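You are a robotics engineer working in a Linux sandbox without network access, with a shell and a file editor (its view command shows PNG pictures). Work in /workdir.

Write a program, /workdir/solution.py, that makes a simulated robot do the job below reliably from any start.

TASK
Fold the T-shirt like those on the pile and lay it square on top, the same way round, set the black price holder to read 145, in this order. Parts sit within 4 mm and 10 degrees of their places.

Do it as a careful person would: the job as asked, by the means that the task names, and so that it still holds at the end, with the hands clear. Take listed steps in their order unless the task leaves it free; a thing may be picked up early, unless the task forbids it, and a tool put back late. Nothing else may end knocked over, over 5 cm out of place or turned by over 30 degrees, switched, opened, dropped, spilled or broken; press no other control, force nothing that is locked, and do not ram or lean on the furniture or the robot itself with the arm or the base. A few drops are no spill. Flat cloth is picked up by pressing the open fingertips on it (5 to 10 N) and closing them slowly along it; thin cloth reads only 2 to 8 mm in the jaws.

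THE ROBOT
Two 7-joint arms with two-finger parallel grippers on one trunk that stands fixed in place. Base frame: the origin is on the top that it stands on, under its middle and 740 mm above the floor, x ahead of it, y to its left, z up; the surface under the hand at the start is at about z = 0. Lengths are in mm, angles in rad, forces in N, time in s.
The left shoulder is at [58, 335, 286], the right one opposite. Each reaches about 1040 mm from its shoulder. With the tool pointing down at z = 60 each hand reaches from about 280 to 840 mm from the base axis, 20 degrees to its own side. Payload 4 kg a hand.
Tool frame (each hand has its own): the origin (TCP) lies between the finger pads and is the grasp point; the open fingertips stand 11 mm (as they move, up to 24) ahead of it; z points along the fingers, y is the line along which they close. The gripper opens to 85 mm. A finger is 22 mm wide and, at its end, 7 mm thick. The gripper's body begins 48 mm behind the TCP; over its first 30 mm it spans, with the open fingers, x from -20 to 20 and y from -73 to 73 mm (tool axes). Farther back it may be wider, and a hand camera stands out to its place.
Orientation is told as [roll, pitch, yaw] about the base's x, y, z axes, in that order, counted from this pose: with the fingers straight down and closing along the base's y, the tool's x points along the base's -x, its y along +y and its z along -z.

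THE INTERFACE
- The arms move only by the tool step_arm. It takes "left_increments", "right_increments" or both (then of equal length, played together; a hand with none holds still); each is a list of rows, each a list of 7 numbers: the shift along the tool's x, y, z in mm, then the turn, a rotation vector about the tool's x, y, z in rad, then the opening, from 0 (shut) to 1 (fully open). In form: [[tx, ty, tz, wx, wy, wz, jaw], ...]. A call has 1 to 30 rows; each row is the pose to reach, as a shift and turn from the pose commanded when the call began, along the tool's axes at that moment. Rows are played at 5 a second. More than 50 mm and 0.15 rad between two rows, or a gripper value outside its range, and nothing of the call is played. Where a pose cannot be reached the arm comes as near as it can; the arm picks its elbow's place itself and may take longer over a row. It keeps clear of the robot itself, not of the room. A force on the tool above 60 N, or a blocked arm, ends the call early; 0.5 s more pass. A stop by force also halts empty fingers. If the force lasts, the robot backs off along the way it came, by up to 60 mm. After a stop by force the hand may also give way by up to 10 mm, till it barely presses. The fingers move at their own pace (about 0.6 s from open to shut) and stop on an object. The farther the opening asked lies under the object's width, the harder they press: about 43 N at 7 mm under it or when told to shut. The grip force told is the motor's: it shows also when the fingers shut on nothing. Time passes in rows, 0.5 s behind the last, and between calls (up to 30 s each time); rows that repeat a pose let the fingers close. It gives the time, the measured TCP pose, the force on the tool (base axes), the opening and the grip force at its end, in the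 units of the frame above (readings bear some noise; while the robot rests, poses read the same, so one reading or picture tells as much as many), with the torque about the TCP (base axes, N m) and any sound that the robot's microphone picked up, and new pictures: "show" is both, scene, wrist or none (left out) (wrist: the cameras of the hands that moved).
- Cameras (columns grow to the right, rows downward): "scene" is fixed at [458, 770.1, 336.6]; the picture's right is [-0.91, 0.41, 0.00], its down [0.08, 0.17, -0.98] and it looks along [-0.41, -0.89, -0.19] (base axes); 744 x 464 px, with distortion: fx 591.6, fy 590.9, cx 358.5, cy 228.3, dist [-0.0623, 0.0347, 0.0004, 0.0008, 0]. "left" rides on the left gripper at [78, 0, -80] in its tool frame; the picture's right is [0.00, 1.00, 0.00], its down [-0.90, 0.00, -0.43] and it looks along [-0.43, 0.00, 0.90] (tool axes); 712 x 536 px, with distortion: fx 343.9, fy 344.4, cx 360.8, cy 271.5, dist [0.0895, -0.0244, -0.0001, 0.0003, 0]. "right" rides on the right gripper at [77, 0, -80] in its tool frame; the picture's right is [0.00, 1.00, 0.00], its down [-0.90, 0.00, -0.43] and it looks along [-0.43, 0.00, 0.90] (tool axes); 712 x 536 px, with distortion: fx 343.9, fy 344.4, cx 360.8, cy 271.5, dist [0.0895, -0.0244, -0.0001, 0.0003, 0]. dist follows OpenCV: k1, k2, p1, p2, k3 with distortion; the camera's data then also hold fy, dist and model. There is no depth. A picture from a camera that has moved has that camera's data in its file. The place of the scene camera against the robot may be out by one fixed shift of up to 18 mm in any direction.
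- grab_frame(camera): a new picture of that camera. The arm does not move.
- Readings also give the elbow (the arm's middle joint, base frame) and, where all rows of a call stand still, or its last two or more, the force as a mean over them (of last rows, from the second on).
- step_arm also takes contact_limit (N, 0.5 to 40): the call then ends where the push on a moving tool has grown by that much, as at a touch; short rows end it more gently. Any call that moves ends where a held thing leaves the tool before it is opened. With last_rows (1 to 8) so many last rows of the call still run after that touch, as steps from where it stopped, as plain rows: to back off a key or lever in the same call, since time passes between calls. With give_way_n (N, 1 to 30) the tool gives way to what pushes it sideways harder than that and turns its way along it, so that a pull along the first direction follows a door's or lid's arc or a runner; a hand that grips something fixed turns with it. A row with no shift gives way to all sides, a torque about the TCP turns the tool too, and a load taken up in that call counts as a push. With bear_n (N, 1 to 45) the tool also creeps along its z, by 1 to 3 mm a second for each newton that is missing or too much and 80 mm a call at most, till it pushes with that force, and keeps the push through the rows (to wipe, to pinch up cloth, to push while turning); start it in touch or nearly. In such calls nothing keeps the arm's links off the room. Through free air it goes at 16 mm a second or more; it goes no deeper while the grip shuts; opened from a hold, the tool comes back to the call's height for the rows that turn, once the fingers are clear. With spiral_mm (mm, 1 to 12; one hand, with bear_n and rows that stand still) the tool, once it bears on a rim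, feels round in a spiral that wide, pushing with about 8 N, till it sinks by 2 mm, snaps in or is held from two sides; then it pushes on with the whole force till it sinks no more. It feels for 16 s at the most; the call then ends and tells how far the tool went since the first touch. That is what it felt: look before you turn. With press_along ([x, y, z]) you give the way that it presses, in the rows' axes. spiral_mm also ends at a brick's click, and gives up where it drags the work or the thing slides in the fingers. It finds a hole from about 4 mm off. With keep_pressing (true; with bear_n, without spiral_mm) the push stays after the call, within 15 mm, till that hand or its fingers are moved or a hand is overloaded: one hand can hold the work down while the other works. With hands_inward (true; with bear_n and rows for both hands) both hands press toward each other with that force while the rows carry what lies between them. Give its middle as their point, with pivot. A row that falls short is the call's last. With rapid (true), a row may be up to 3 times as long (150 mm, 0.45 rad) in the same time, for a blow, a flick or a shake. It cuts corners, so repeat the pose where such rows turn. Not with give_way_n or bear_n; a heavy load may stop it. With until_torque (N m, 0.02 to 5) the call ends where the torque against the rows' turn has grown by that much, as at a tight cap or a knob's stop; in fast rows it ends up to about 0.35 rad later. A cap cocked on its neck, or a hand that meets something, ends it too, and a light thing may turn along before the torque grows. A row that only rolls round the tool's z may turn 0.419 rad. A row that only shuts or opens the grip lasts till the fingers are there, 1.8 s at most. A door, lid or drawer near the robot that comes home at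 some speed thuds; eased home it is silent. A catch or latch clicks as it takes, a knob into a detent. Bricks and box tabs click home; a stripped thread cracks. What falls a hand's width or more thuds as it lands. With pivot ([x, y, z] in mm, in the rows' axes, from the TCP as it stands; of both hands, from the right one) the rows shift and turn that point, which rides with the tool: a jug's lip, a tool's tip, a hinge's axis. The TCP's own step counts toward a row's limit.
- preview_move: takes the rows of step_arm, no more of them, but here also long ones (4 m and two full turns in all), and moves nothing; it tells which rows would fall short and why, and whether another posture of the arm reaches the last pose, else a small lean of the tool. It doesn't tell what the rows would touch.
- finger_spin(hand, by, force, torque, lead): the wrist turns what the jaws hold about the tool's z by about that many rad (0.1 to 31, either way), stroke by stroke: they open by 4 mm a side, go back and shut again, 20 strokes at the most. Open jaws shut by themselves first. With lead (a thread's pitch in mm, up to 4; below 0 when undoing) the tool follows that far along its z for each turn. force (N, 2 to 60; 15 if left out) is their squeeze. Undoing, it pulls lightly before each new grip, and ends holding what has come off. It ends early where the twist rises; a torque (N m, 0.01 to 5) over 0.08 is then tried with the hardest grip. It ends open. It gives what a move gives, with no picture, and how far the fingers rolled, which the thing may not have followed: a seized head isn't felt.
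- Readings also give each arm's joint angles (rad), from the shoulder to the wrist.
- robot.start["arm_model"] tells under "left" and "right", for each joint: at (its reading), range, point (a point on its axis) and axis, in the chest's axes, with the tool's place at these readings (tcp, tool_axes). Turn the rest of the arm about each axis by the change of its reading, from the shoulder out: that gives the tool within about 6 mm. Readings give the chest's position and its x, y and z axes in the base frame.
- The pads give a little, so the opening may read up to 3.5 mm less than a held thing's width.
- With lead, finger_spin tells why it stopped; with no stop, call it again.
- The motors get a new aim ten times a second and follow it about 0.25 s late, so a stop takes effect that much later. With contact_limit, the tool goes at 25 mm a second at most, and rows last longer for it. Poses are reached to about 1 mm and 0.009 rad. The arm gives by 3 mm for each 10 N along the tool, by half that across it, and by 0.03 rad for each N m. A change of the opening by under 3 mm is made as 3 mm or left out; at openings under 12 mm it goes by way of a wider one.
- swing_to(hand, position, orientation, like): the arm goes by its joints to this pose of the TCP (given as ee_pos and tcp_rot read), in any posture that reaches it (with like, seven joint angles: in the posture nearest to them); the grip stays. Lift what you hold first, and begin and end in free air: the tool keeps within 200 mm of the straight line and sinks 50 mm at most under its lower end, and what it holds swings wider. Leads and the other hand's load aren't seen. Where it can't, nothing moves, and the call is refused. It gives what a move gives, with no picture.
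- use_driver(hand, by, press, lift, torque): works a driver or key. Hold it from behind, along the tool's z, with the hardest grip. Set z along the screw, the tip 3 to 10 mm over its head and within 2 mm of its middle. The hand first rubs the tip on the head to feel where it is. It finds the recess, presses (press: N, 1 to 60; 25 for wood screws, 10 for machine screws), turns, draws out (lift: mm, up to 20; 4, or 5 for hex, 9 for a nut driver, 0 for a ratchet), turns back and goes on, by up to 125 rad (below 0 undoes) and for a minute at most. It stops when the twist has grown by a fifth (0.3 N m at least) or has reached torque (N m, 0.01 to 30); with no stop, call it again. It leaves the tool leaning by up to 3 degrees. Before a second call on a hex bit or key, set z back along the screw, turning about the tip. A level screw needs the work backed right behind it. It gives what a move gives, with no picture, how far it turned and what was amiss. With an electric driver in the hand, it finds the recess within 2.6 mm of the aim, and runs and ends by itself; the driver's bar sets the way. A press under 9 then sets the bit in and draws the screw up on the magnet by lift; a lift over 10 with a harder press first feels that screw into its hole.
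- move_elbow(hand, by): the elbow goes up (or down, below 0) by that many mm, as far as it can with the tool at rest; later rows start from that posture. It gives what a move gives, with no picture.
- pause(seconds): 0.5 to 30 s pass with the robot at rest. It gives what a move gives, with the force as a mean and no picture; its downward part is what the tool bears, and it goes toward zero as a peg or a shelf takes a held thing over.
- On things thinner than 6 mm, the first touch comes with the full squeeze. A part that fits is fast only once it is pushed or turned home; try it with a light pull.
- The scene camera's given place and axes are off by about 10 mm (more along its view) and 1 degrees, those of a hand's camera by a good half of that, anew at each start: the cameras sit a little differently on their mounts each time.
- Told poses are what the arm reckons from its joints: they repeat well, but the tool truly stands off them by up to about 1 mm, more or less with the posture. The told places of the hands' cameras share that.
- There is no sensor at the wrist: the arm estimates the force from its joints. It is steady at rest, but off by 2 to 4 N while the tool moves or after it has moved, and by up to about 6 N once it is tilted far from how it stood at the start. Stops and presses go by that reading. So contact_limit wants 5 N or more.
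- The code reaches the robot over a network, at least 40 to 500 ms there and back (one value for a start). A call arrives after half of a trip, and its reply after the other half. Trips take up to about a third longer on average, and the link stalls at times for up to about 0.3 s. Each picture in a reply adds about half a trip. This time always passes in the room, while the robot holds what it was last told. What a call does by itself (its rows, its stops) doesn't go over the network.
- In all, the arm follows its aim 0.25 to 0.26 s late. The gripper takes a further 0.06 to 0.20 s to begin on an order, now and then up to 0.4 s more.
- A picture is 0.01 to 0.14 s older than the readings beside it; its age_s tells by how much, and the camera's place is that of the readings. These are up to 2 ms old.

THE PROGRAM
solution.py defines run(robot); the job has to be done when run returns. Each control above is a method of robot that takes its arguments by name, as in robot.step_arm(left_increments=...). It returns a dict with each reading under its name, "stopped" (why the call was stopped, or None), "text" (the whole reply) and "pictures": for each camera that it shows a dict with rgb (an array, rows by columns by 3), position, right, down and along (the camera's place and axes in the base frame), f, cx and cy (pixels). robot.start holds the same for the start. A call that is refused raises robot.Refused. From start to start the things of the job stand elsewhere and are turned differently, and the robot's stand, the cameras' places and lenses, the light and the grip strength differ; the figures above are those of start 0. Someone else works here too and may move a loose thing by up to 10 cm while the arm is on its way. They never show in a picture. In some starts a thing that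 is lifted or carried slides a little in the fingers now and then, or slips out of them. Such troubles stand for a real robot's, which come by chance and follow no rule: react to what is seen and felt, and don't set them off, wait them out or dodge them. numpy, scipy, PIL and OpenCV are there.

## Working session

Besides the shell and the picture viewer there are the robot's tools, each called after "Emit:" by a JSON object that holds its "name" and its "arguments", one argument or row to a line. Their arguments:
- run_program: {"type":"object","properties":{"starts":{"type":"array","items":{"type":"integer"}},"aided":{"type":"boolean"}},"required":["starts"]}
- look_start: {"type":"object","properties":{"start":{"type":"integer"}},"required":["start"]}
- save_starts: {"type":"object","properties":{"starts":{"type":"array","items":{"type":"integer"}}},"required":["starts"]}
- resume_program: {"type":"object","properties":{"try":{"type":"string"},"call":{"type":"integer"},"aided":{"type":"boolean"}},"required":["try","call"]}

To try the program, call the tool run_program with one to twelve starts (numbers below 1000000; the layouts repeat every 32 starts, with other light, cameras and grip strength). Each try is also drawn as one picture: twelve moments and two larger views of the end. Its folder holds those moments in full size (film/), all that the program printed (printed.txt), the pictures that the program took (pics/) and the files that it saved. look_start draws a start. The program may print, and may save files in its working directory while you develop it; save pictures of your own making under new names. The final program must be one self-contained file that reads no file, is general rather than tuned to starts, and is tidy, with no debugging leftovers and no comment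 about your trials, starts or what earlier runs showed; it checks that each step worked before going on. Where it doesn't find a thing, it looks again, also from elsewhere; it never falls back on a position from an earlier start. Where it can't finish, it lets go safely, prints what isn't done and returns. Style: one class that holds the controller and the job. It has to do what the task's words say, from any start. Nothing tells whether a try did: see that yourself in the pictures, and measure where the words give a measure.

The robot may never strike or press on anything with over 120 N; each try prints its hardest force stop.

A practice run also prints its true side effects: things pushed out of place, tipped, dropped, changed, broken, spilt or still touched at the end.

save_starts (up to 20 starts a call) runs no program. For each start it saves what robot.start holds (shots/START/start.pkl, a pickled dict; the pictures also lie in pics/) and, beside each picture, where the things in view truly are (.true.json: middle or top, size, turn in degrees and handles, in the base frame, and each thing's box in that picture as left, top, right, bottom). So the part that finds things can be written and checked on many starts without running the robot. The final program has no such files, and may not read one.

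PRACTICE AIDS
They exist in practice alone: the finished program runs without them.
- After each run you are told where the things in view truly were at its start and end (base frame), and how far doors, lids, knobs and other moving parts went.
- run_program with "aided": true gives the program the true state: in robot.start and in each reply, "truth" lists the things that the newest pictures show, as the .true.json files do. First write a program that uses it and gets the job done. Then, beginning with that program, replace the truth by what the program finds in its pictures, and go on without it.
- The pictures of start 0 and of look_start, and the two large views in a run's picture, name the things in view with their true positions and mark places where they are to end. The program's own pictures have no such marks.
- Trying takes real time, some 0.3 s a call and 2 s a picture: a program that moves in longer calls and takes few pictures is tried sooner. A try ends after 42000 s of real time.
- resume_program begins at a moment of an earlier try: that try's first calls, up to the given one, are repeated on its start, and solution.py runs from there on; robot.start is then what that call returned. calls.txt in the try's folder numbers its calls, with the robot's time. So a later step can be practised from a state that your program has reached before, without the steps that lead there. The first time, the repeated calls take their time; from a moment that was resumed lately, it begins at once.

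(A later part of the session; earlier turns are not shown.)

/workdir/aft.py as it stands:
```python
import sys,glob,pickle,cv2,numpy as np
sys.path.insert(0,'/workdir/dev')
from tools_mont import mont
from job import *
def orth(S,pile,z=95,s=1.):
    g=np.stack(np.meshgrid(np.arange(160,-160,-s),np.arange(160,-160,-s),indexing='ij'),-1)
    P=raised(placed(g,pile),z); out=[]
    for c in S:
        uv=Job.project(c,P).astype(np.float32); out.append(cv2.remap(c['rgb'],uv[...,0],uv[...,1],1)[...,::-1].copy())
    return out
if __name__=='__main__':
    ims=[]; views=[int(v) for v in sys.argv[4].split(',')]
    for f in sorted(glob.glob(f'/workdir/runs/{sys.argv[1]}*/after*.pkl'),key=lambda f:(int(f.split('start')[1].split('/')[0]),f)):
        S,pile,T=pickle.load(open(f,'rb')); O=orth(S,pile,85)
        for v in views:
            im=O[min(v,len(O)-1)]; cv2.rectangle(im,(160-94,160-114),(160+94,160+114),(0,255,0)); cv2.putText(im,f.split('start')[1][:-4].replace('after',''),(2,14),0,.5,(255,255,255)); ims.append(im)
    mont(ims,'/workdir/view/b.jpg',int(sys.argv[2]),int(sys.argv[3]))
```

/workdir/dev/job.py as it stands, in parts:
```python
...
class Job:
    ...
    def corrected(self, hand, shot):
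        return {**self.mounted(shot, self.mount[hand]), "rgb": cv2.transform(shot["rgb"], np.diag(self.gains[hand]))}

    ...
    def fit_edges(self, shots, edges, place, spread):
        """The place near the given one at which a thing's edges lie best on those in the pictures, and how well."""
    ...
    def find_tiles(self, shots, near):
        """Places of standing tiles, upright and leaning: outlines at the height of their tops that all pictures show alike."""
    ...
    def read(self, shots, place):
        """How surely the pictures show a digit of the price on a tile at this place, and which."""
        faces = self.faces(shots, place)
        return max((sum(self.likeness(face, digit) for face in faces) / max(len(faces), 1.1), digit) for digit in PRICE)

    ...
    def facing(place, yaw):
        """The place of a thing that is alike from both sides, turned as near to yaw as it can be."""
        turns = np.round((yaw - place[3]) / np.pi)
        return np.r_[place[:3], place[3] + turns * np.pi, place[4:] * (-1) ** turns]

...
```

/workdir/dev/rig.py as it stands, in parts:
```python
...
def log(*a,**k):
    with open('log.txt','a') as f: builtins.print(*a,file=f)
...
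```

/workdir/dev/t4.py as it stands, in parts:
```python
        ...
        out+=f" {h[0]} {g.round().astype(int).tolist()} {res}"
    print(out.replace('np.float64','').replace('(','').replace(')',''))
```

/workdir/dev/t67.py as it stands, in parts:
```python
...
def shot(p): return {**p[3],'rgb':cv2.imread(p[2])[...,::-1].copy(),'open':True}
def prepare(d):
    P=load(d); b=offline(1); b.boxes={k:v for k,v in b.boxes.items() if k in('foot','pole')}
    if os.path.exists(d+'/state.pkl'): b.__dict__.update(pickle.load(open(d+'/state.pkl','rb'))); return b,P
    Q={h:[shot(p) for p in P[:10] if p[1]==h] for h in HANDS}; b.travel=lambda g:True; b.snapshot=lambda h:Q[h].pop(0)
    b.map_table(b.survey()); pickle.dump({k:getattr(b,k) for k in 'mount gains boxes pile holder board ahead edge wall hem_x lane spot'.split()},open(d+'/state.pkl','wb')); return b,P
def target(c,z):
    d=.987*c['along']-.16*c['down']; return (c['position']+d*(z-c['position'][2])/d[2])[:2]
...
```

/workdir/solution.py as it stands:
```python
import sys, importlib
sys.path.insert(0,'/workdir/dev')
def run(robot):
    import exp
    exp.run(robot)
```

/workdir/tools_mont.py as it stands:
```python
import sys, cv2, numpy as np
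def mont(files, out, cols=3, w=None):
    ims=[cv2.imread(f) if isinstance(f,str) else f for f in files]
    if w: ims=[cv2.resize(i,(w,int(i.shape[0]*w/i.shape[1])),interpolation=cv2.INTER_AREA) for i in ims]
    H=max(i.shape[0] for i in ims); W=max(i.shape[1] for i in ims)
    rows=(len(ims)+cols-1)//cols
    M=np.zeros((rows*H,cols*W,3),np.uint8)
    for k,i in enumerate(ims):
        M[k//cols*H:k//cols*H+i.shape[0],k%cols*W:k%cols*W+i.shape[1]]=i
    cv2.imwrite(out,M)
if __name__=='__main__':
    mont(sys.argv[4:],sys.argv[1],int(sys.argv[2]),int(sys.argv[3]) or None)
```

View /workdir/view/b.jpg

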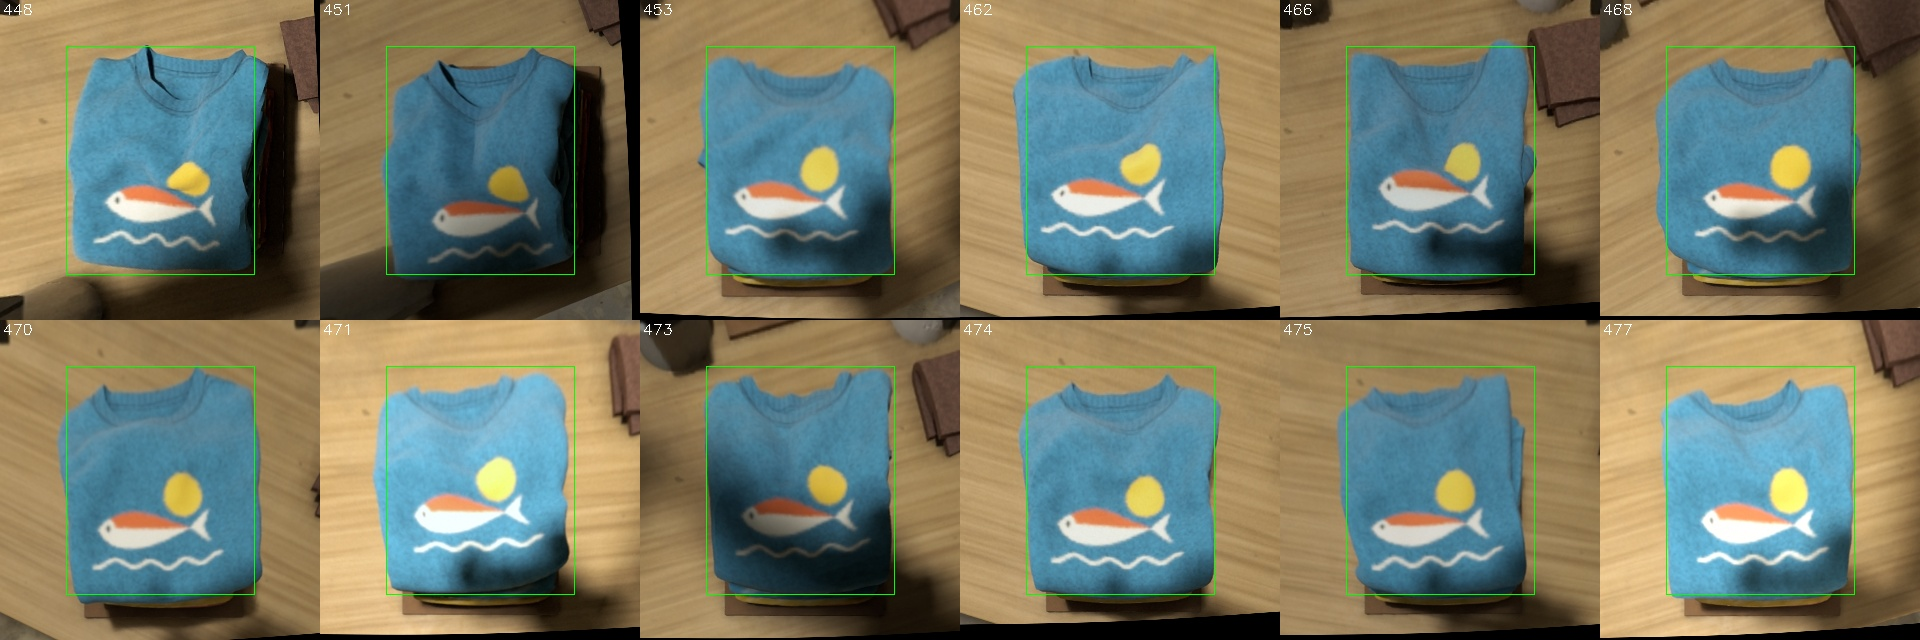

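View /workdir/view/a.jpg

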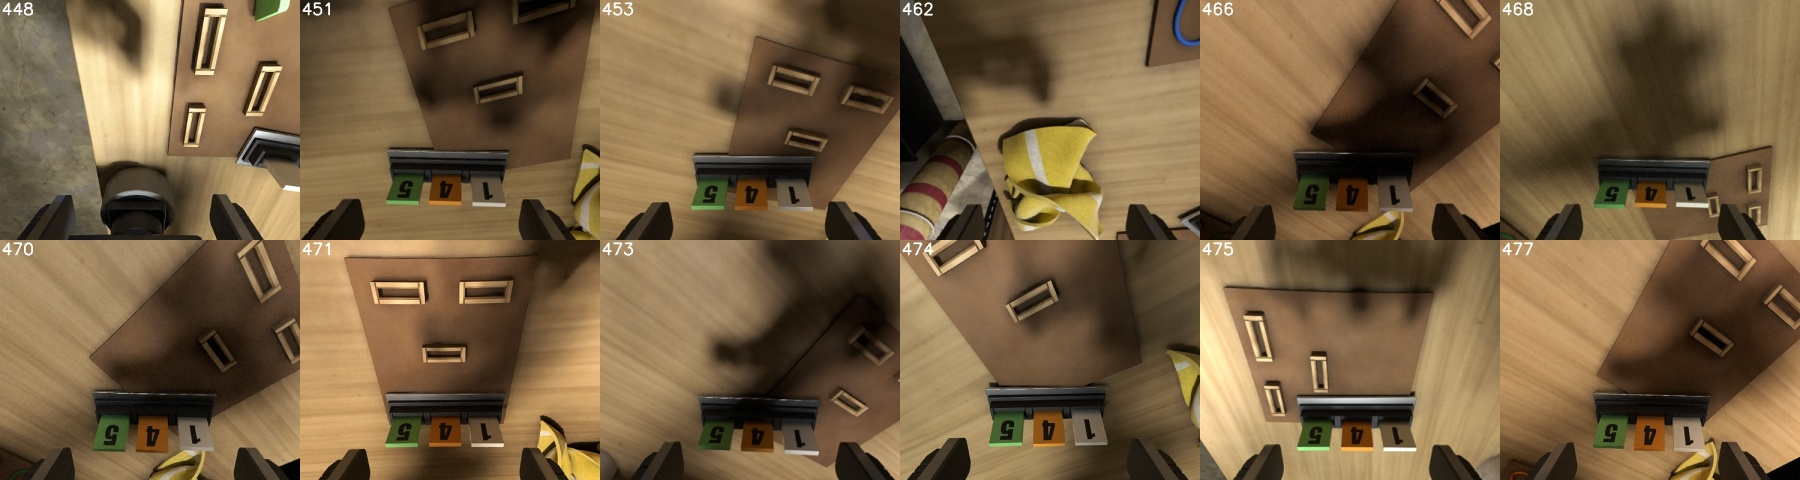

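Emit:
{"name": "run_program", "arguments": {
  "starts": [448,462,451,466,470,473],
  "aided": true
}}

```text
start 448: the program ran to its end; ended at 2357 s after 924 calls; force stops 0; side effects: none; picture: runs/058_start448/film.png
truly, at the start (base frame, mm): blue t-shirt middle [204.0, -200.0, 35.0], its own corners (two of the hem, then the upper outer ends) [[248.0, -207.0, 1.0], [198.0, -227.0, 2.0], [88.0, -209.0, 1.0], [244.0, -142.0, 1.0]], the middle of its top edge [175.0, -199.0, 56.0], 18% lying open; price holder middle [205.0, 76.0, 18.0], turned 169.0 degrees; number tile middle [63.0, 117.0, 35.0], turned -91.0 degrees; number tile middle [124.0, 157.0, 35.0], turned -91.0 degrees; number tile middle [64.0, 197.0, 35.0], turned -91.0 degrees; facecloth middle [346.0, 330.0, 24.0], its own corners [[325.0, 398.0, 18.0], [381.0, 343.0, 3.0], [414.0, 380.0, 9.0], [230.0, 263.0, 13.0]], 21% lying open; blue narrow plug middle [627.0, 177.0, 12.0], turned -90.0 degrees; first lead board middle [606.0, 130.0, 3.0], turned -90.0 degrees; orange round plug middle [629.0, 55.0, 12.0], turned -90.0 degrees; green narrow plug middle [627.0, 116.0, 12.0], turned -90.0 degrees; number board middle [139.0, 156.0, 8.0], turned -91.0 degrees
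truly, at the end (base frame, mm): blue t-shirt middle [197.0, -192.0, 30.0], its own corners (two of the hem, then the upper outer ends) [[248.0, -207.0, 1.0], [198.0, -227.0, 2.0], [88.0, -210.0, 1.0], [244.0, -142.0, 1.0]], the middle of its top edge [145.0, -183.0, 26.0], 20% lying open; price holder middle [206.0, 75.0, 18.0], turned 170.0 degrees; number tile middle [59.0, 130.0, 33.0], turned -116.0 degrees; number tile middle [207.0, 75.0, 46.0], turned -10.0 degrees; number tile middle [254.0, 67.0, 45.0], turned -11.0 degrees; folded t-shirt middle [215.0, -550.0, 58.0], turned -103.0 degrees; facecloth middle [346.0, 330.0, 24.0], its own corners [[325.0, 398.0, 18.0], [381.0, 343.0, 3.0], [414.0, 380.0, 9.0], [230.0, 263.0, 13.0]], 21% lying open; folded t-shirt middle [212.0, -549.0, 37.0], turned -103.0 degrees; folded t-shirt middle [218.0, -559.0, 16.0], turned -104.0 degrees; yellow lead middle [567.0, -501.0, 9.0]; red lead middle [567.0, -562.0, 9.0]; shirt board middle [216.0, -552.0, 3.0], turned -103.0 degrees; white lead middle [567.0, -622.0, 9.0]; yellow round plug middle [629.0, -518.0, 12.0], turned -90.0 degrees; second lead board middle [606.0, -565.0, 3.0], turned -90.0 degrees; red narrow plug middle [627.0, -579.0, 12.0], turned -90.0 degrees

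start 462: the program ran to its end; ended at 841 s after 392 calls; force stops 0; side effects: none; picture: runs/058_start462/film.png
truly, at the start (base frame, mm): blue t-shirt middle [318.0, -203.0, 32.0], its own corners (two of the hem, then the upper outer ends) [[314.0, -124.0, 1.0], [323.0, -196.0, 1.0], [220.0, -252.0, 1.0], [395.0, -148.0, 1.0]], the middle of its top edge [296.0, -287.0, 5.0], 20% lying open; price holder middle [317.0, -492.0, 18.0], turned 78.0 degrees; number tile middle [465.0, -516.0, 35.0], turned 89.0 degrees; number tile middle [405.0, -556.0, 35.0], turned 89.0 degrees; number tile middle [464.0, -596.0, 35.0], turned 89.0 degrees; folded t-shirt middle [365.0, 71.0, 58.0], turned 107.0 degrees; folded t-shirt middle [369.0, 72.0, 37.0], turned 107.0 degrees; number board middle [390.0, -556.0, 8.0], turned 89.0 degrees; folded t-shirt middle [359.0, 71.0, 16.0], turned 106.0 degrees; shirt board middle [364.0, 72.0, 3.0], turned 107.0 degrees
truly, at the end (base frame, mm): blue t-shirt middle [318.0, -203.0, 32.0], its own corners (two of the hem, then the upper outer ends) [[314.0, -124.0, 1.0], [323.0, -196.0, 1.0], [220.0, -252.0, 1.0], [395.0, -148.0, 1.0]], the middle of its top edge [296.0, -287.0, 5.0], 20% lying open; price holder middle [316.0, -492.0, 18.0], turned 78.0 degrees; number tile middle [307.0, -538.0, 47.0], turned 77.0 degrees; number tile middle [317.0, -492.0, 46.0], turned 77.0 degrees; number tile middle [326.0, -445.0, 44.0], turned 77.0 degrees; number board middle [390.0, -556.0, 8.0], turned 89.0 degrees; brown duster middle [194.0, 347.0, 12.0], its own corners [[230.0, 286.0, 3.0], [239.0, 303.0, 5.0], [258.0, 306.0, 3.0], [242.0, 292.0, 20.0]], 30% lying open

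start 451: the program ran to its end; ended at 462 s after 199 calls; force stops 0; side effects: none; picture: runs/058_start451/film.png
truly, at the start (base frame, mm): blue t-shirt middle [204.0, -200.0, 35.0], its own corners (two of the hem, then the upper outer ends) [[248.0, -207.0, 1.0], [198.0, -227.0, 2.0], [88.0, -209.0, 1.0], [244.0, -142.0, 1.0]], the middle of its top edge [175.0, -199.0, 56.0], 18% lying open; price holder middle [239.0, 92.0, 17.0], turned 84.0 degrees; number tile middle [88.0, 109.0, 35.0], turned -83.0 degrees; number tile middle [143.0, 155.0, 35.0], turned -83.0 degrees; number tile middle [78.0, 188.0, 35.0], turned -83.0 degrees; facecloth middle [346.0, 330.0, 24.0], its own corners [[325.0, 398.0, 18.0], [381.0, 343.0, 3.0], [414.0, 380.0, 9.0], [230.0, 263.0, 13.0]], 21% lying open; blue narrow plug middle [627.0, 177.0, 12.0], turned -90.0 degrees; first lead board middle [606.0, 130.0, 3.0], turned -90.0 degrees; orange round plug middle [629.0, 55.0, 12.0], turned -90.0 degrees; green narrow plug middle [627.0, 116.0, 12.0], turned -90.0 degrees
truly, at the end (base frame, mm): blue t-shirt middle [204.0, -200.0, 35.0], its own corners (two of the hem, then the upper outer ends) [[248.0, -207.0, 1.0], [198.0, -227.0, 2.0], [88.0, -209.0, 1.0], [244.0, -142.0, 1.0]], the middle of its top edge [175.0, -199.0, 56.0], 18% lying open; price holder middle [239.0, 92.0, 17.0], turned 84.0 degrees; number tile middle [244.0, 139.0, 47.0], turned -96.0 degrees; number tile middle [240.0, 92.0, 45.0], turned -96.0 degrees; number tile middle [234.0, 44.0, 44.0], turned -96.0 degrees; facecloth middle [346.0, 330.0, 24.0], its own corners [[325.0, 398.0, 18.0], [381.0, 343.0, 3.0], [414.0, 380.0, 9.0], [230.0, 263.0, 13.0]],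 21% lying open; yellow lead middle [567.0, -501.0, 9.0]; folded t-shirt middle [143.0, -536.0, 58.0], turned -112.0 degrees; red lead middle [567.0, -562.0, 9.0]; folded t-shirt middle [140.0, -535.0, 37.0], turned -111.0 degrees; white lead middle [567.0, -622.0, 9.0]; yellow round plug middle [629.0, -518.0, 12.0], turned -90.0 degrees; second lead board middle [606.0, -565.0, 3.0], turned -90.0 degrees; folded t-shirt middle [144.0, -540.0, 16.0], turned -113.0 degrees; red narrow plug middle [627.0, -579.0, 12.0], turned -90.0 degrees; shirt board middle [144.0, -538.0, 3.0], turned -112.0 degrees

start 466: the program ran to its end; ended at 1943 s after 834 calls; force stops 0; side effects: none; picture: runs/058_start466/film.png
truly, at the start (base frame, mm): blue t-shirt middle [322.0, -200.0, 35.0], its own corners (two of the hem, then the upper outer ends) [[366.0, -207.0, 1.0], [316.0, -227.0, 2.0], [206.0, -210.0, 1.0], [362.0, -142.0, 1.0]], the middle of its top edge [292.0, -199.0, 56.0], 18% lying open; price holder middle [265.0, -563.0, 17.0], turned 139.0 degrees; number tile middle [440.0, -498.0, 35.0], turned 102.0 degrees; number tile middle [389.0, -550.0, 35.0], turned 102.0 degrees; number tile middle [456.0, -576.0, 35.0], turned 102.0 degrees; number board middle [375.0, -553.0, 8.0], turned 102.0 degrees; folded t-shirt middle [323.0, 132.0, 58.0], turned 78.0 degrees; folded t-shirt middle [326.0, 131.0, 37.0], turned 79.0 degrees; folded t-shirt middle [320.0, 142.0, 16.0], turned 77.0 degrees; shirt board middle [322.0, 134.0, 3.0], turned 78.0 degrees; facecloth middle [154.0, -730.0, 24.0], its own corners [[175.0, -798.0, 18.0], [119.0, -743.0, 3.0], [85.0, -780.0, 9.0], [270.0, -663.0, 13.0]], 21% lying open
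truly, at the end (base frame, mm): blue t-shirt middle [322.0, -199.0, 34.0], its own corners (two of the hem, then the upper outer ends) [[366.0, -207.0, 1.0], [316.0, -227.0, 2.0], [206.0, -210.0, 1.0], [362.0, -142.0, 1.0]], the middle of its top edge [291.0, -199.0, 55.0], 18% lying open; price holder middle [265.0, -563.0, 17.0], turned 139.0 degrees; number tile middle [299.0, -596.0, 47.0], turned 139.0 degrees; number tile middle [264.0, -563.0, 45.0], turned 139.0 degrees; number tile middle [463.0, -572.0, 37.0], turned 105.0 degrees; number board middle [376.0, -553.0, 8.0], turned 102.0 degrees; brown duster middle [194.0, 347.0, 12.0], its own corners [[230.0, 286.0, 3.0], [239.0, 303.0, 5.0], [258.0, 306.0, 3.0], [242.0, 292.0, 20.0]], 30% lying open

start 470: the program ran to its end; ended at 1915 s after 732 calls; force stops 0; side effects: none; picture: runs/058_start470/film.png
truly, at the start (base frame, mm): blue t-shirt middle [322.0, -200.0, 35.0], its own corners (two of the hem, then the upper outer ends) [[366.0, -207.0, 1.0], [316.0, -227.0, 2.0], [206.0, -210.0, 1.0], [362.0, -142.0, 1.0]], the middle of its top edge [292.0, -199.0, 56.0], 18% lying open; price holder middle [258.0, -573.0, 18.0], turned -44.0 degrees; number tile middle [425.0, -524.0, 35.0], turned 87.0 degrees; number tile middle [364.0, -561.0, 35.0], turned 87.0 degrees; number tile middle [422.0, -604.0, 35.0], turned 87.0 degrees; number board middle [349.0, -561.0, 8.0], turned 87.0 degrees; folded t-shirt middle [359.0, 130.0, 58.0], turned 116.0 degrees; folded t-shirt middle [363.0, 131.0, 37.0], turned 117.0 degrees; folded t-shirt middle [354.0, 136.0, 16.0], turned 115.0 degrees; shirt board middle [357.0, 130.0, 3.0], turned 116.0 degrees; facecloth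 middle [154.0, -730.0, 24.0], its own corners [[175.0, -798.0, 18.0], [119.0, -743.0, 3.0], [85.0, -780.0, 9.0], [270.0, -663.0, 13.0]], 21% lying open
truly, at the end (base frame, mm): blue t-shirt middle [322.0, -199.0, 34.0], its own corners (two of the hem, then the upper outer ends) [[366.0, -207.0, 1.0], [316.0, -227.0, 2.0], [206.0, -210.0, 1.0], [362.0, -142.0, 1.0]], the middle of its top edge [291.0, -199.0, 54.0], 18% lying open; price holder middle [258.0, -573.0, 18.0], turned -44.0 degrees; number tile middle [292.0, -606.0, 48.0], turned 137.0 degrees; number tile middle [255.0, -574.0, 46.0], turned 136.0 degrees; number tile middle [349.0, -416.0, 18.0], turned 40.0 degrees; number board middle [348.0, -561.0, 8.0], turned 87.0 degrees; brown duster middle [194.0, 347.0, 12.0], its own corners [[230.0, 286.0, 3.0], [239.0, 303.0, 5.0], [258.0, 306.0, 3.0], [242.0, 292.0, 20.0]], 30% lying open

start 473: the program ran to its end; ended at 812 s after 379 calls; force stops 0; side effects: none; picture: runs/058_start473/film.png
truly, at the start (base frame, mm): blue t-shirt middle [300.0, -197.0, 32.0], its own corners (two of the hem, then the upper outer ends) [[304.0, -276.0, 1.0], [295.0, -204.0, 1.0], [398.0, -148.0, 1.0], [223.0, -252.0, 1.0]], the middle of its top edge [322.0, -113.0, 5.0], 20% lying open; price holder middle [323.0, -473.0, 17.0], turned -50.0 degrees; number tile middle [468.0, -499.0, 35.0], turned 96.0 degrees; number tile middle [413.0, -545.0, 35.0], turned 96.0 degrees; number tile middle [477.0, -578.0, 35.0], turned 96.0 degrees; number board middle [398.0, -546.0, 8.0], turned 96.0 degrees; facecloth middle [154.0, -730.0, 24.0], its own corners [[175.0, -798.0, 18.0], [119.0, -743.0, 3.0], [85.0, -780.0, 9.0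], [270.0, -663.0, 13.0]], 21% lying open; folded t-shirt middle [290.0, 98.0, 58.0], turned 74.0 degrees; folded t-shirt middle [294.0, 96.0, 37.0], turned 75.0 degrees; folded t-shirt middle [288.0, 105.0, 16.0], turned 73.0 degrees; shirt board middle [289.0, 100.0, 3.0], turned 74.0 degrees
truly, at the end (base frame, mm): blue t-shirt middle [300.0, -197.0, 32.0], its own corners (two of the hem, then the upper outer ends) [[304.0, -276.0, 1.0], [295.0, -204.0, 1.0], [398.0, -148.0, 1.0], [223.0, -252.0, 1.0]], the middle of its top edge [322.0, -113.0, 5.0], 20% lying open; price holder middle [325.0, -473.0, 17.0], turned -50.0 degrees; number tile middle [358.0, -505.0, 47.0], turned 130.0 degrees; number tile middle [326.0, -471.0, 45.0], turned 130.0 degrees; number tile middle [295.0, -434.0, 43.0], turned 131.0 degrees; number board middle [399.0, -546.0, 8.0], turned 96.0 degrees; brown duster middle [194.0, 347.0, 12.0], its own corners [[230.0, 286.0, 3.0], [239.0, 303.0, 5.0], [258.0, 306.0, 3.0], [242.0, 292.0, 20.0]], 30% lying open
```

```bash
cd /workdir; cp dev/solution_057.py solution.py; for s in 448 466 470 451 462 473; do echo "== $s"; grep -v '^\[' runs/058_start$s/log.txt | grep -E "^(SETUP|PLACED|FALLEN|ONEDGE|EDGE|SET |TILES|PRICE|Stopped|Not)" | sed 's/array//g; s/  */ /g; s/np.float64//g' | cut -c1-170 | head -$([ $s -lt 450 -o $s = 466 -o $s = 470 ] && echo 36 || echo 8); done
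```

```text
== 448
SETUP 81.72320169008957 right [ 65.18 197.17 38.99 4.7 -0.95 0. ] [ 97. 243. 24. 1.55 0.62 0. ] [ 97. 243. 42. 1.55 0. 0. ]
PLACED 59 [([59.0, 131.0, 33.0], -115.0, 69), ([124.0, 157.0, 35.0], -91.0, 0), ([58.0, 197.0, 35.0], -91.0, 14)]
TILES {'5': ([ 51.36, 196.55, 63.99, 4.69, 0. , 0.25]), '4': ([124.12, 156.51, 64.81, 4.69, 0. , -0. ])}
TILES {'5': ([ 51.46, 196.7 , 63.58, 4.69, 0. , 0.25])}
FALLEN [ 68. 198. 12. 1.52 0. 0. ] [ 54.95 197.35 3.94 1.5 0.45 -0.65] 0.5 ([59.0, 130.0, 33.0], -116.0, 69)
ONEDGE (([ 59.06, 191.49, 16.6 , 1.55, -0.05, 0.07]), (0.5626867419255487))
FALLEN [242. 282. 12. 1.12 0. 0. ] [261.57 281.32 23.64 0.81 0.71 -0.62] 0.43 ([207.0, 75.0, 46.0], -10.0, 2)
ONEDGE (([254.05, 289.54, 18.1 , 0.78, -0.19, 0.04]), (0.41492932379518577))
FALLEN [204. -82. 12. 2.88 0. 0. ] [197.81 -94.58 15.76 2.22 0.02 0.36] 0.3 ([207.0, 75.0, 46.0], -10.0, 2)
ONEDGE (([ 195.12, -104.73, 38.36, 4.18, 0.27, 0.13]), (0.37093524854755516))
FALLEN [306. 274. 12. 0.08 0. 0. ] [315.34 283.99 33.67 0.1 -0.82 0.63] 0.39 ([254.0, 67.0, 45.0], -11.0, 1)
ONEDGE (([312.17, 305.21, 53.85, 0.54, 0.05, 0.11]), (0.4011982517246645))
TILES {}
FALLEN [206. 132. 12. 2.08 0. 0. ] [174.87 113.12 11.73 2.6 -1.01 0.28] 0.33 ([207.0, 75.0, 46.0], -10.0, 2)
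ONEDGE (([181.99, 101.68, 39.58, 2.89, -0.24, -0.04]), (0.4603977486623417))
FALLEN [ 58. 132. 12. 1.68 0. 0. ] [ 52.58 137.9 12.27 1.68 -0.15 -0.72] 0.48 ([59.0, 130.0, 33.0], -116.0, 69)
ONEDGE (([ 56.77, 122.98, 52.44, 1.63, -0.41, -0.19]), (0.5447738224211647))
FALLEN [ 260. -114. 12. 2.24 0. 0. ] [ 251.86 -129.88 33.81 2.36 -0.68 0.45] 0.43 ([254.0, 67.0, 45.0], -11.0, 1)
ONEDGE (([ 256.67, -113.99, 23.85, 2.43, -0.39, 0.3 ]), (0.3562969176037654))
FALLEN [266. 274. 12. 0. 0. 0.] [259.02 285.85 14.61 0.01 -0.99 -0.29] 0.42 ([207.0, 75.0, 46.0], -10.0, 2)
ONEDGE (([267.83, 300.79, 24.43, 0.64, -0.02, -0. ]), (0.4314441286560379))
TILES {}
FALLEN [234. -94. 12. 2.72 0. 0. ] [228.65 -85.04 18.16 2.92 -0.68 0.37] 0.32 ([254.0, 67.0, 45.0], -11.0, 1)
ONEDGE (([223.68, -98.28, 31.35, 3.04, 0.01, 0.2 ]), (0.40683315805425807))
FALLEN [ 52. 106. 12. 0.8 0. 0. ] [ 56.24 114.11 22.53 0.47 -1.3 0.37] 0.41 ([59.0, 130.0, 33.0], -116.0, 69)
ONEDGE (([ 50.36, 124.84, 45. , 1.61, -0.64, -0.2 ]), (0.48653358768335697))
FALLEN [516. 54. 12. 0.16 0. 0. ] [517.32 67.25 8.05 -0. -0.06 -0.59] 0.49 ([254.0, 67.0, 45.0], -11.0, 1)
ONEDGE (([522.91, 55. , 11.53, 0.03, -0.21, -0.05]), (0.4238845239464447))
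FALLEN [262. 92. 12. 2.96 0. 0. ] [254.66 74.4 6.56 2.95 0.03 -0.35] 0.52 ([254.0, 67.0, 45.0], -11.0, 1)
ONEDGE (([246.29, 82.59, 37.07, 2.96, -0.04, 0.08]), (0.4839960866399179))
TILES {}
FALLEN [132. 158. 12. 1.6 0. 0. ] [133.48 158.16 15.42 1.79 0.6 0.27] 0.34 ([59.0, 130.0, 33.0], -116.0, 69)
ONEDGE (([125.89, 158.71, 22.58, 1.48, -0.57, 0.03]), (0.4771703963112853))
FALLEN [332. 280. 12. 0.32 0. 0. ] [319.93 289.72 18.69 0.36 0.02 0.42] 0.36 ([254.0, 67.0, 45.0], -11.0, 1)
ONEDGE (([325.92, 313.79, 48.9 , 0.67, 0.07, 0.02]), (0.41058314844812077))
FALLEN [178. -84. 12. 0.08 0. 0. ] [174.94 -91.01 27.03 0.4 -0.52 0.59] 0.36 ([207.0, 75.0, 46.0], -10.0, 2)
== 466
SETUP 1.9546660019306978 right [ 440.44 -499.18 37.71 -1.37 -0.95 0. ] [ 438.49 -490.04 31.8 -1.37 0.32 0. ] [ 439.54 -495.25 49. 1.77 -0.3 0. ]
PLACED 55 [([439.0, -492.0, 31.0], 102.0, 74), ([389.0, -550.0, 35.0], 102.0, 0), ([456.0, -577.0, 35.0], 102.0, 0)]
TILES {'5': ([ 456.34, -577.89, 64.96, 1.77, 0. , -0. ]), '4': ([ 389.96, -550.63, 65.06, 1.77, 0. , -0.01])}
TILES {'5': ([ 456.62, -577.96, 64.8 , 1.76, 0. , -0. ])}
FALLEN [ 438. -502. 12. 1.76 0. 0. ] [ 446.62 -501.74 7.34 1.75 -0.32 -1.15] 0.52 ([439.0, -492.0, 31.0], 102.0, 74)
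ONEDGE (([ 441.07, -497.4 , 49.46, 1.77, -0.3 , -0.02]), (0.6898740120031697))
EDGE (([-0.3 , -0.24, -0.06, 0. , 0. , -0. ]), 6.0)
SET (([-0.36, 0.07, 1.76, 0. , -0. , 0. ]), 6.0)
TILES {}
FALLEN [ 472. -230. 12. 0.24 0. 0. ] [ 472.45 -229.6 6.26 0.19 0.01 0.01] 0.76 ([472.0, -229.0, 3.0], -79.0, 90)
EDGE (([ 0.63, 0.35, 6.24, 0. , -0. , 0. ]), 36.0)
SET (([-1.4 , 0.19, 0.2 , 0. , -0. , -0. ]), 36.0)
EDGE (([ 0.26, 0.01, 1.1 , -0. , 0. , 0.01]), 36.0)
SET (([ 0.34, 0.02, 11.25, -0.01, 0. , -0. ]), 36.0)
EDGE (([-0.58, 1.43, 0.21, 0.01, -0.01, -0. ]), 36.0)
SET (([-0.41, 0.74, 4.05, -0. , 0.01, -0. ]), 36.0)
EDGE (([ 0.5 , 0.39, -0.02, 0. , -0. , 0. ]), 36.0)
SET (([-0.06, -0.13, 9.73, -0. , 0. , 0. ]), 36.0)
TILES {'1': ([ 470.46, -217.75, 58.08, 6.22, -0. , -0. ])}
FALLEN [ 228. -582. 12. 2.48 0. 0. ] [ 236.71 -581.93 19.31 2.43 0.07 0.36] 0.37 ([264.0, -563.0, 45.0], 139.0, 3)
ONEDGE (([ 224.51, -548.32, 32.47, 2.41, 0.06, -0.11]), (0.5688258372068046))
FALLEN [ 458. -578. 12. 1.92 0. 0. ] [ 466.57 -576.97 9.47 1.79 0.32 0.22] 0.45 ([463.0, -572.0, 37.0], 105.0, 18)
ONEDGE (([ 451.15, -573.66, 11.78, 1.78, 0.2 , -0.11]), (0.45389673343952575))
FALLEN [ 210. -674. 12. 3.12 0. 0. ] [ 210.1 -684.48 25.73 3.12 1.11 -0.88] 0.41 ([299.0, -596.0, 47.0], 139.0, 7)
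ONEDGE (([ 199.21, -675.44, 35.54, 3.1 , 0.5 , -0.03]), (0.4375493926048785))
FALLEN [ 398. -220. 12. 0.96 0. 0. ] [ 386.27 -212.42 18.52 0.91 0.31 0.24] 0.46 ([463.0, -572.0, 37.0], 105.0, 18)
ONEDGE (([ 390.05, -214.42, 36.96, 1.36, 0.01, 0.16]), (0.43732327340814325))
TILES {}
FALLEN [ 244. -510. 12. 2.4 0. 0. ] [ 235.67 -527.89 7.5 2.42 -0.05 0.13] 0.57 ([264.0, -563.0, 45.0], 139.0, 3)
ONEDGE (([ 244.18, -524.57, 37.54, 2.42, 0.37, 0.07]), (0.4735073271206796))
FALLEN [ 240. -680. 12. 0.32 0. 0. ] [ 234.42 -689.52 12.81 0.24 0.89 0.46] 0.44 ([299.0, -596.0, 47.0], 139.0, 7)
ONEDGE (([ 239.57, -701. , 28.43, 0.6 , 0.11, 0.09]), (0.40536546798895035))
FALLEN [ 296. -628. 12. 0.48 0. 0. ] [ 297.85 -611.65 19.41 0.36 -1.33 0.45] 0.5 ([299.0, -596.0, 47.0], 139.0, 7)
ONEDGE (([ 288.98, -600.42, 46.87, -0.69, -0.24, -0.22]), (0.49357586857836755))
FALLEN [ 180. -678. 12. 0.24 0. 0. ] [ 177.01 -687.26 31.49 0.12 1.02 -0.15] 0.39 ([264.0, -563.0, 45.0], 139.0, 3)
ONEDGE (([ 201.88, -693.11, 49.89, 0.25, 0.33, -0.21]), (0.45070741945736137))
== 470
SETUP 3.4781325125995606 right [ 421.24 -603.82 36.8 1.52 0.78 0. ] [ 350. -415. 18. 0.7 -0.79 0. ] [ 350. -415. 36. 0.7 0. 0. ]
PLACED 56 [([425.0, -524.0, 35.0], 87.0, 0), ([364.0, -561.0, 35.0], 87.0, 0), ([349.0, -416.0, 18.0], 40.0, 90)]
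TILES {'4': ([ 363.35, -560.7 , 63.7 , 1.52, 0. , -0.01]), '1': ([ 425.06, -523.26, 64.19, 1.53, 0. , -0.01])}
TILES {'1': ([ 424.86, -523.56, 63.92, 1.53, 0. , -0.01])}
FALLEN [ 348. -420. 12. 0.72 0. 0. ] [ 349.08 -420.47 9.78 0.68 0.05 0.83] 0.32 ([349.0, -416.0, 18.0], 40.0, 90)
ONEDGE (([ 348.56, -415.48, 36.72, 0.7 , -0.01, 0.01]), (0.5322001547210122))
FALLEN [ 210. -672. 12. 3.12 0. 0. ] [ 209.57 -683.9 18.85 3.14 1.05 -0.81] 0.4 ([292.0, -606.0, 48.0], 137.0, 4)
ONEDGE (([ 199.98, -674.22, 35.6 , 3.11, 0.59, -0.01]), (0.43278688947952043))
FALLEN [ 222. -604. 12. 2.16 0. 0. ] [ 231.14 -591.52 24.18 2.09 -0.51 0.9 ] 0.4 ([255.0, -574.0, 46.0], 136.0, 7)
ONEDGE (([ 233.14, -573.97, 27.58, 2.13, -0.49, -0.17]), (0.49367295491815))
FALLEN [ 398. -218. 12. 1.12 0. 0. ] [ 385. -211.56 17.68 0.89 0.24 0.18] 0.43 ([349.0, -416.0, 18.0], 40.0, 90)
ONEDGE (([ 389.76, -210.6 , 36.74, 1.34, 0.15, -0.28]), (0.38511673390149725))
TILES {}
FALLEN [ 348. -420. 12. 0.72 0. 0. ] [ 343.08 -412.24 20.13 0.71 0.05 -1.04] 0.38 ([349.0, -416.0, 18.0], 40.0, 90)
ONEDGE (([ 348.58, -415.59, 36.39, 0.7 , -0.01, 0.01]), (0.5559705159321122))
FALLEN [ 264. -638. 12. 2.4 0. 0. ] [ 269.4 -629.38 19.65 2.38 0.07 0.28] 0.44 ([292.0, -606.0, 48.0], 137.0, 4)
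ONEDGE (([ 280.7 , -621.05, 19.48, 2.31, -0.3 , 0.17]), (0.5367110944267971))
FALLEN [ 340. -820. 12. 0. 0. 0.] [ 334.8 -835.63 5.89 -0.01 0.04 -0.4 ] 0.5 ([292.0, -606.0, 48.0], 137.0, 4)
ONEDGE (([ 359.99, -822.29, 24.09, -0. , 0.07, 0.01]), (0.4270169578189237))
FALLEN [ 238. -680. 12. 0.24 0. 0. ] [ 238.15 -687.25 11.47 0.25 0.89 0.5 ] 0.41 ([292.0, -606.0, 48.0], 137.0, 4)
ONEDGE (([ 211.67, -684.79, 21.67, -0.71, 0.17, -0.25]), (0.38679420149176436))
TILES {}
FALLEN [ 238. -518. 12. 2.4 0. 0. ] [ 229.35 -535.23 10.86 2.38 -0.08 0.07] 0.59 ([255.0, -574.0, 46.0], 136.0, 7)
ONEDGE (([ 237.96, -532.33, 36.23, 2.37, 0.05, -0.19]), (0.5095246401628668))
FALLEN [ 176. -678. 12. 0.16 0. 0. ] [ 183. -684.49 30.93 0.12 1.01 -0.39] 0.36 ([255.0, -574.0, 46.0], 136.0, 7)
ONEDGE (([ 202.8 , -689.46, 60.07, 0.23, 0.45, -0.15]), (0.3948366347788071))
FALLEN [ 308. -302. 12. 0.16 0. 0. ] [ 304.63 -284.84 27.92 0.17 -0.4 0.28] 0.38 ([349.0, -416.0, 18.0], 40.0, 90)
ONEDGE (([ 292.88, -299.29, 22.97, -0.23, -0.38, 0.27]), (0.4123922253091263))
FALLEN [ 244. -620. 12. 2.48 0. 0. ] [ 263. -621.58 10.63 2.55 -0.53 0.08] 0.41 ([292.0, -606.0, 48.0], 137.0, 4)
ONEDGE (([ 255.51, -601.74, 31.62, 2.37, 0.39, -0.07]), (0.514232216143708))
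TILES {}
FALLEN [ 36. -554. 12. 1.6 0. 0. ] [ 18.46 -543.07 18.79 1.46 1.16 0.85] 0.34 ([255.0, -574.0, 46.0], 136.0, 7)
ONEDGE (([ 6.93, -551.29, 41.51, 1.53, 0.19, -0.26]), (0.3368851548930772))
FALLEN [ 242. -820. 12. 3.12 0. 0. ] [ 238.41 -835.72 6.15 3.13 0.02 0.38] 0.46 ([292.0, -606.0, 48.0], 137.0, 4)
ONEDGE (([ 256.71, -822.16, 23.37, 3.13, 0.02, 0. ]), (0.4251998000265994))
FALLEN [ 340. -288. 12. 0.64 0. 0. ] [ 336.33 -275.97 10.44 0.69 0.06 -0.42] 0.37 ([349.0, -416.0, 18.0], 40.0, 90)
== 451
SETUP 84.85968225122896 right [ 88.11 109.81 38.53 -1.45 0.6 0. ] [ 89.19 100.61 31.8 -1.45 -0.67 -0. ] [ 88.53 105.88 49. 4.84 -0.3 0. ]
PLACED 59 [([88.0, 109.0, 35.0], -83.0, 0), ([143.0, 155.0, 35.0], -83.0, 0), ([78.0, 188.0, 35.0], -83.0, 0)]
TILES {'5': ([ 78.99, 189.25, 65.07, 4.81, 0. , 0. ]), '1': ([ 88.27, 109.82, 65.62, 4.84, -0. , 0. ]), '4': ([143.01, 156.44, 65.24, 4.82, -0. , -0.01])}
TILES {'5': ([ 78.66, 189.26, 65.15, 4.82, 0. , 0. ]), '1': ([ 87.95, 109.69, 65.43, 4.83, -0. , -0. ])}
TILES {'5': ([ 78.7 , 189.02, 65.38, 4.81, 0. , -0.01])}
PRICE True 195 485
== 462
SETUP 2.5439282425900385 right [ 405.06 -555.83 36.58 1.55 -0.95 -0.01] [ 404.75 -565.11 31.8 1.55 0.32 -0. ] [ 404.83 -559.79 49. 1.55 0.3 0. ]
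PLACED 54 [([466.0, -517.0, 35.0], 89.0, 0), ([405.0, -563.0, 31.0], 89.0, 73), ([464.0, -597.0, 35.0], 89.0, 0)]
TILES {'5': ([ 464.31, -597.02, 63.18, 1.55, 0. , -0. ]), '1': ([ 465.74, -516.9 , 63.48, 1.54, 0. , -0. ])}
TILES {'5': ([ 463.9 , -596.98, 63.58, 1.54, -0. , -0. ])}
FALLEN [ 412. -632. 12. 1.68 0. 0. ] [ 408.71 -615.41 9.38 1.68 -0.31 -0.18] 0.22 ([405.0, -564.0, 31.0], 89.0, 73)
ONEDGE (([ 433.31, -598.23, 53.45, 2.63, -0.04, -0.15]), (0.3088578176296982))
FALLEN [ 408. -564. 12. 1.6 0. 0. ] [ 408.85 -568.77 23.42 1.63 0.98 -1. ] 0.46 ([405.0, -564.0, 31.0], 89.0, 73)
ONEDGE (([ 404.64, -558.75, 47.25, 1.56, 0.3 , -0.01]), (0.6291130375069963))
== 473
SETUP 4.043531501796022 right [ 413.87 -544.17 38.09 -1.46 -0.95 0.01] [ 375. -612. 24. -2.84 0.62 0. ] [ 375. -612. 42. 0.3 0. 0. ]
PLACED 55 [([469.0, -498.0, 35.0], 96.0, 0), ([373.0, -613.0, 24.0], -72.0, 90), ([477.0, -578.0, 35.0], 96.0, 0)]
TILES {'5': ([ 477.85, -577.7 , 64.94, 1.66, 0. , -0. ]), '1': ([ 469.62, -498.17, 65.24, 1.67, 0. , -0. ])}
TILES {'5': ([ 478.26, -578.02, 64.82, 1.66, 0. , -0. ])}
FALLEN [ 358. -642. 12. 1.84 0. 0. ] [ 370.8 -629.25 28.87 2.01 1.15 0.21] 0.4 ([373.0, -613.0, 24.0], -53.0, 90)
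ONEDGE (([ 373.09, -623.74, 40.05, 3.51, -0.63, -0.06]), (0.4693341669007064))
FALLEN [ 382. -616. 12. 0.4 0. 0. ] [ 379.55 -620.88 1.08 0.36 -0.23 1.27] 0.54 ([373.0, -613.0, 24.0], -53.0, 90)
ONEDGE (([ 374. , -612.97, 41.09, 0.3 , -0.01, -0.01]), (0.6959218610550428))
```

```bash
cd /workdir/dev && for d in ../runs/056_*; do echo -n "${d: -3}:$(tail -1 $d/calls.txt | cut -d' ' -f2) "; done; echo; python3 - <<'EOF'
import re,glob
for f in sorted(glob.glob('/workdir/runs/058_*/log.txt')):
    for l in open(f):
        if l.startswith('ONEDGE'):
            v=[float(x) for x in re.findall(r'-?\d+\.\d*(?:e-?\d+)?',l)]
            if v[6]>.475: print(f[-11:-8],[round(x,2) for x in v])
EOF
cat > t81.py <<'EOF'
from t67 import *
job.note=lambda *a:None
d='/workdir/runs/058_start466'; b,P=prepare(d); P=[p for p in P if p[1]!='scene']; G=lambda i,n:[b.corrected(p[1],shot(p)) for p in P[i:i+n]]
sets=[]
for i,p in enumerate(P):
    if p[0]>380 and 270<p[3]['position'][2]<295 and np.linalg.norm(target(p[3],36)-[375,-553])<25 and (not sets or i>sets[-1]+3): sets.append(i)
print([P[i][0] for i in sets])
if __name__=='__main__':
  for i in sets[:3]:
    S=G(i,4); pl=b.find_tiles(S,b.board); print([p[:2].round().tolist() for p in pl[::2]])
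    for plumb in pl[:4:2]:
        for pitch in(-.3,.3):
            p,f=b.fit_edges(S,TILE,plumb+[0,0,0,0,pitch,0],[3,3,2,.04,.1,.1]); print('  ',p,round(f,2),max(b.read(S,b.facing(p,p[3]+t)) for t in(0,np.pi)))
  mont([cv2.imread(P[sets[0]+k][2])[40:400,130:590] for k in range(4)],'/workdir/view/c.jpg',4,400)
EOF
python3 t81.py
```

```text
417:1094.7 418:1476.7 420:3078.6 422:3448.4 423:1475.0 424:875.7 426:981.4 427:884.3 429:688.9 431:1441.3 432:793.4 437:1348.4 
448 [59.06, 191.49, 16.6, 1.55, -0.05, 0.07, 0.56]
448 [56.77, 122.98, 52.44, 1.63, -0.41, -0.19, 0.54]
448 [50.36, 124.84, 45.0, 1.61, -0.64, -0.2, 0.49]
448 [246.29, 82.59, 37.07, 2.96, -0.04, 0.08, 0.48]
448 [125.89, 158.71, 22.58, 1.48, -0.57, 0.03, 0.48]
462 [404.64, -558.75, 47.25, 1.56, 0.3, -0.01, 0.63]
466 [441.07, -497.4, 49.46, 1.77, -0.3, -0.02, 0.69]
466 [224.51, -548.32, 32.47, 2.41, 0.06, -0.11, 0.57]
466 [288.98, -600.42, 46.87, -0.69, -0.24, -0.22, 0.49]
470 [348.56, -415.48, 36.72, 0.7, -0.01, 0.01, 0.53]
470 [233.14, -573.97, 27.58, 2.13, -0.49, -0.17, 0.49]
470 [348.58, -415.59, 36.39, 0.7, -0.01, 0.01, 0.56]
470 [280.7, -621.05, 19.48, 2.31, -0.3, 0.17, 0.54]
470 [237.96, -532.33, 36.23, 2.37, 0.05, -0.19, 0.51]
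470 [255.51, -601.74, 31.62, 2.37, 0.39, -0.07, 0.51]
470 [219.0, -553.99, 27.6, 2.09, -0.09, -0.03, 0.49]
473 [374.0, -612.97, 41.09, 0.3, -0.01, -0.01, 0.7]
[494, 542, 661, 708, 826, 873]
[[260.0, -569.0], [307.0, -590.0], [468.0, -566.0], [287.0, -574.0], [272.0, -555.0], [334.0, -599.0]]
   [ 263.27 -562.47   67.91    2.41    0.05   -0.07] 0.55 (np.float32(0.5951909), '4')
   [ 263.15 -562.32   75.36    2.41    0.04   -0.04] 0.64 (np.float32(0.9384246), '4')
   [ 307.31 -591.05   71.8     0.35   -0.23   -0.28] 0.46 (np.float32(0.5476376), '4')
   [ 306.77 -590.53   68.94    0.38   -0.09    0.01] 0.45 (np.float32(0.54288936), '4')
[[261.0, -569.0], [278.0, -562.0], [306.0, -591.0], [468.0, -566.0], [331.0, -613.0], [264.0, -538.0]]
   [ 263.7  -562.8    67.26    2.39    0.03   -0.08] 0.55 (np.float32(0.5543371), '4')
   [ 263.51 -562.47   68.52    2.39    0.06   -0.1 ] 0.55 (np.float32(0.60060424), '4')
   [ 277.72 -561.43   67.02    2.87   -0.05    0.36] 0.45 (np.float32(0.14483911), '4')
   [ 277.33 -560.13   68.45    2.91    0.      0.34] 0.45 (np.float32(0.2596349), '4')
[[273.0, -558.0], [307.0, -591.0], [468.0, -566.0], [292.0, -568.0], [270.0, -582.0], [264.0, -534.0]]
   [ 273.23 -557.92   66.05    3.3     0.11    0.13] 0.47 (np.float32(0.37027895), '5')
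   [ 271.71 -560.23   66.84    3.19    0.46    0.22] 0.48 (np.float32(0.28454018), '4')
   [ 306.95 -590.93   66.69    0.43   -0.16   -0.25] 0.47 (np.float32(0.58832383), '4')
   [ 306.38 -590.13   63.33    0.44    0.07    0.06] 0.46 (np.float32(0.52724314), '4')
```

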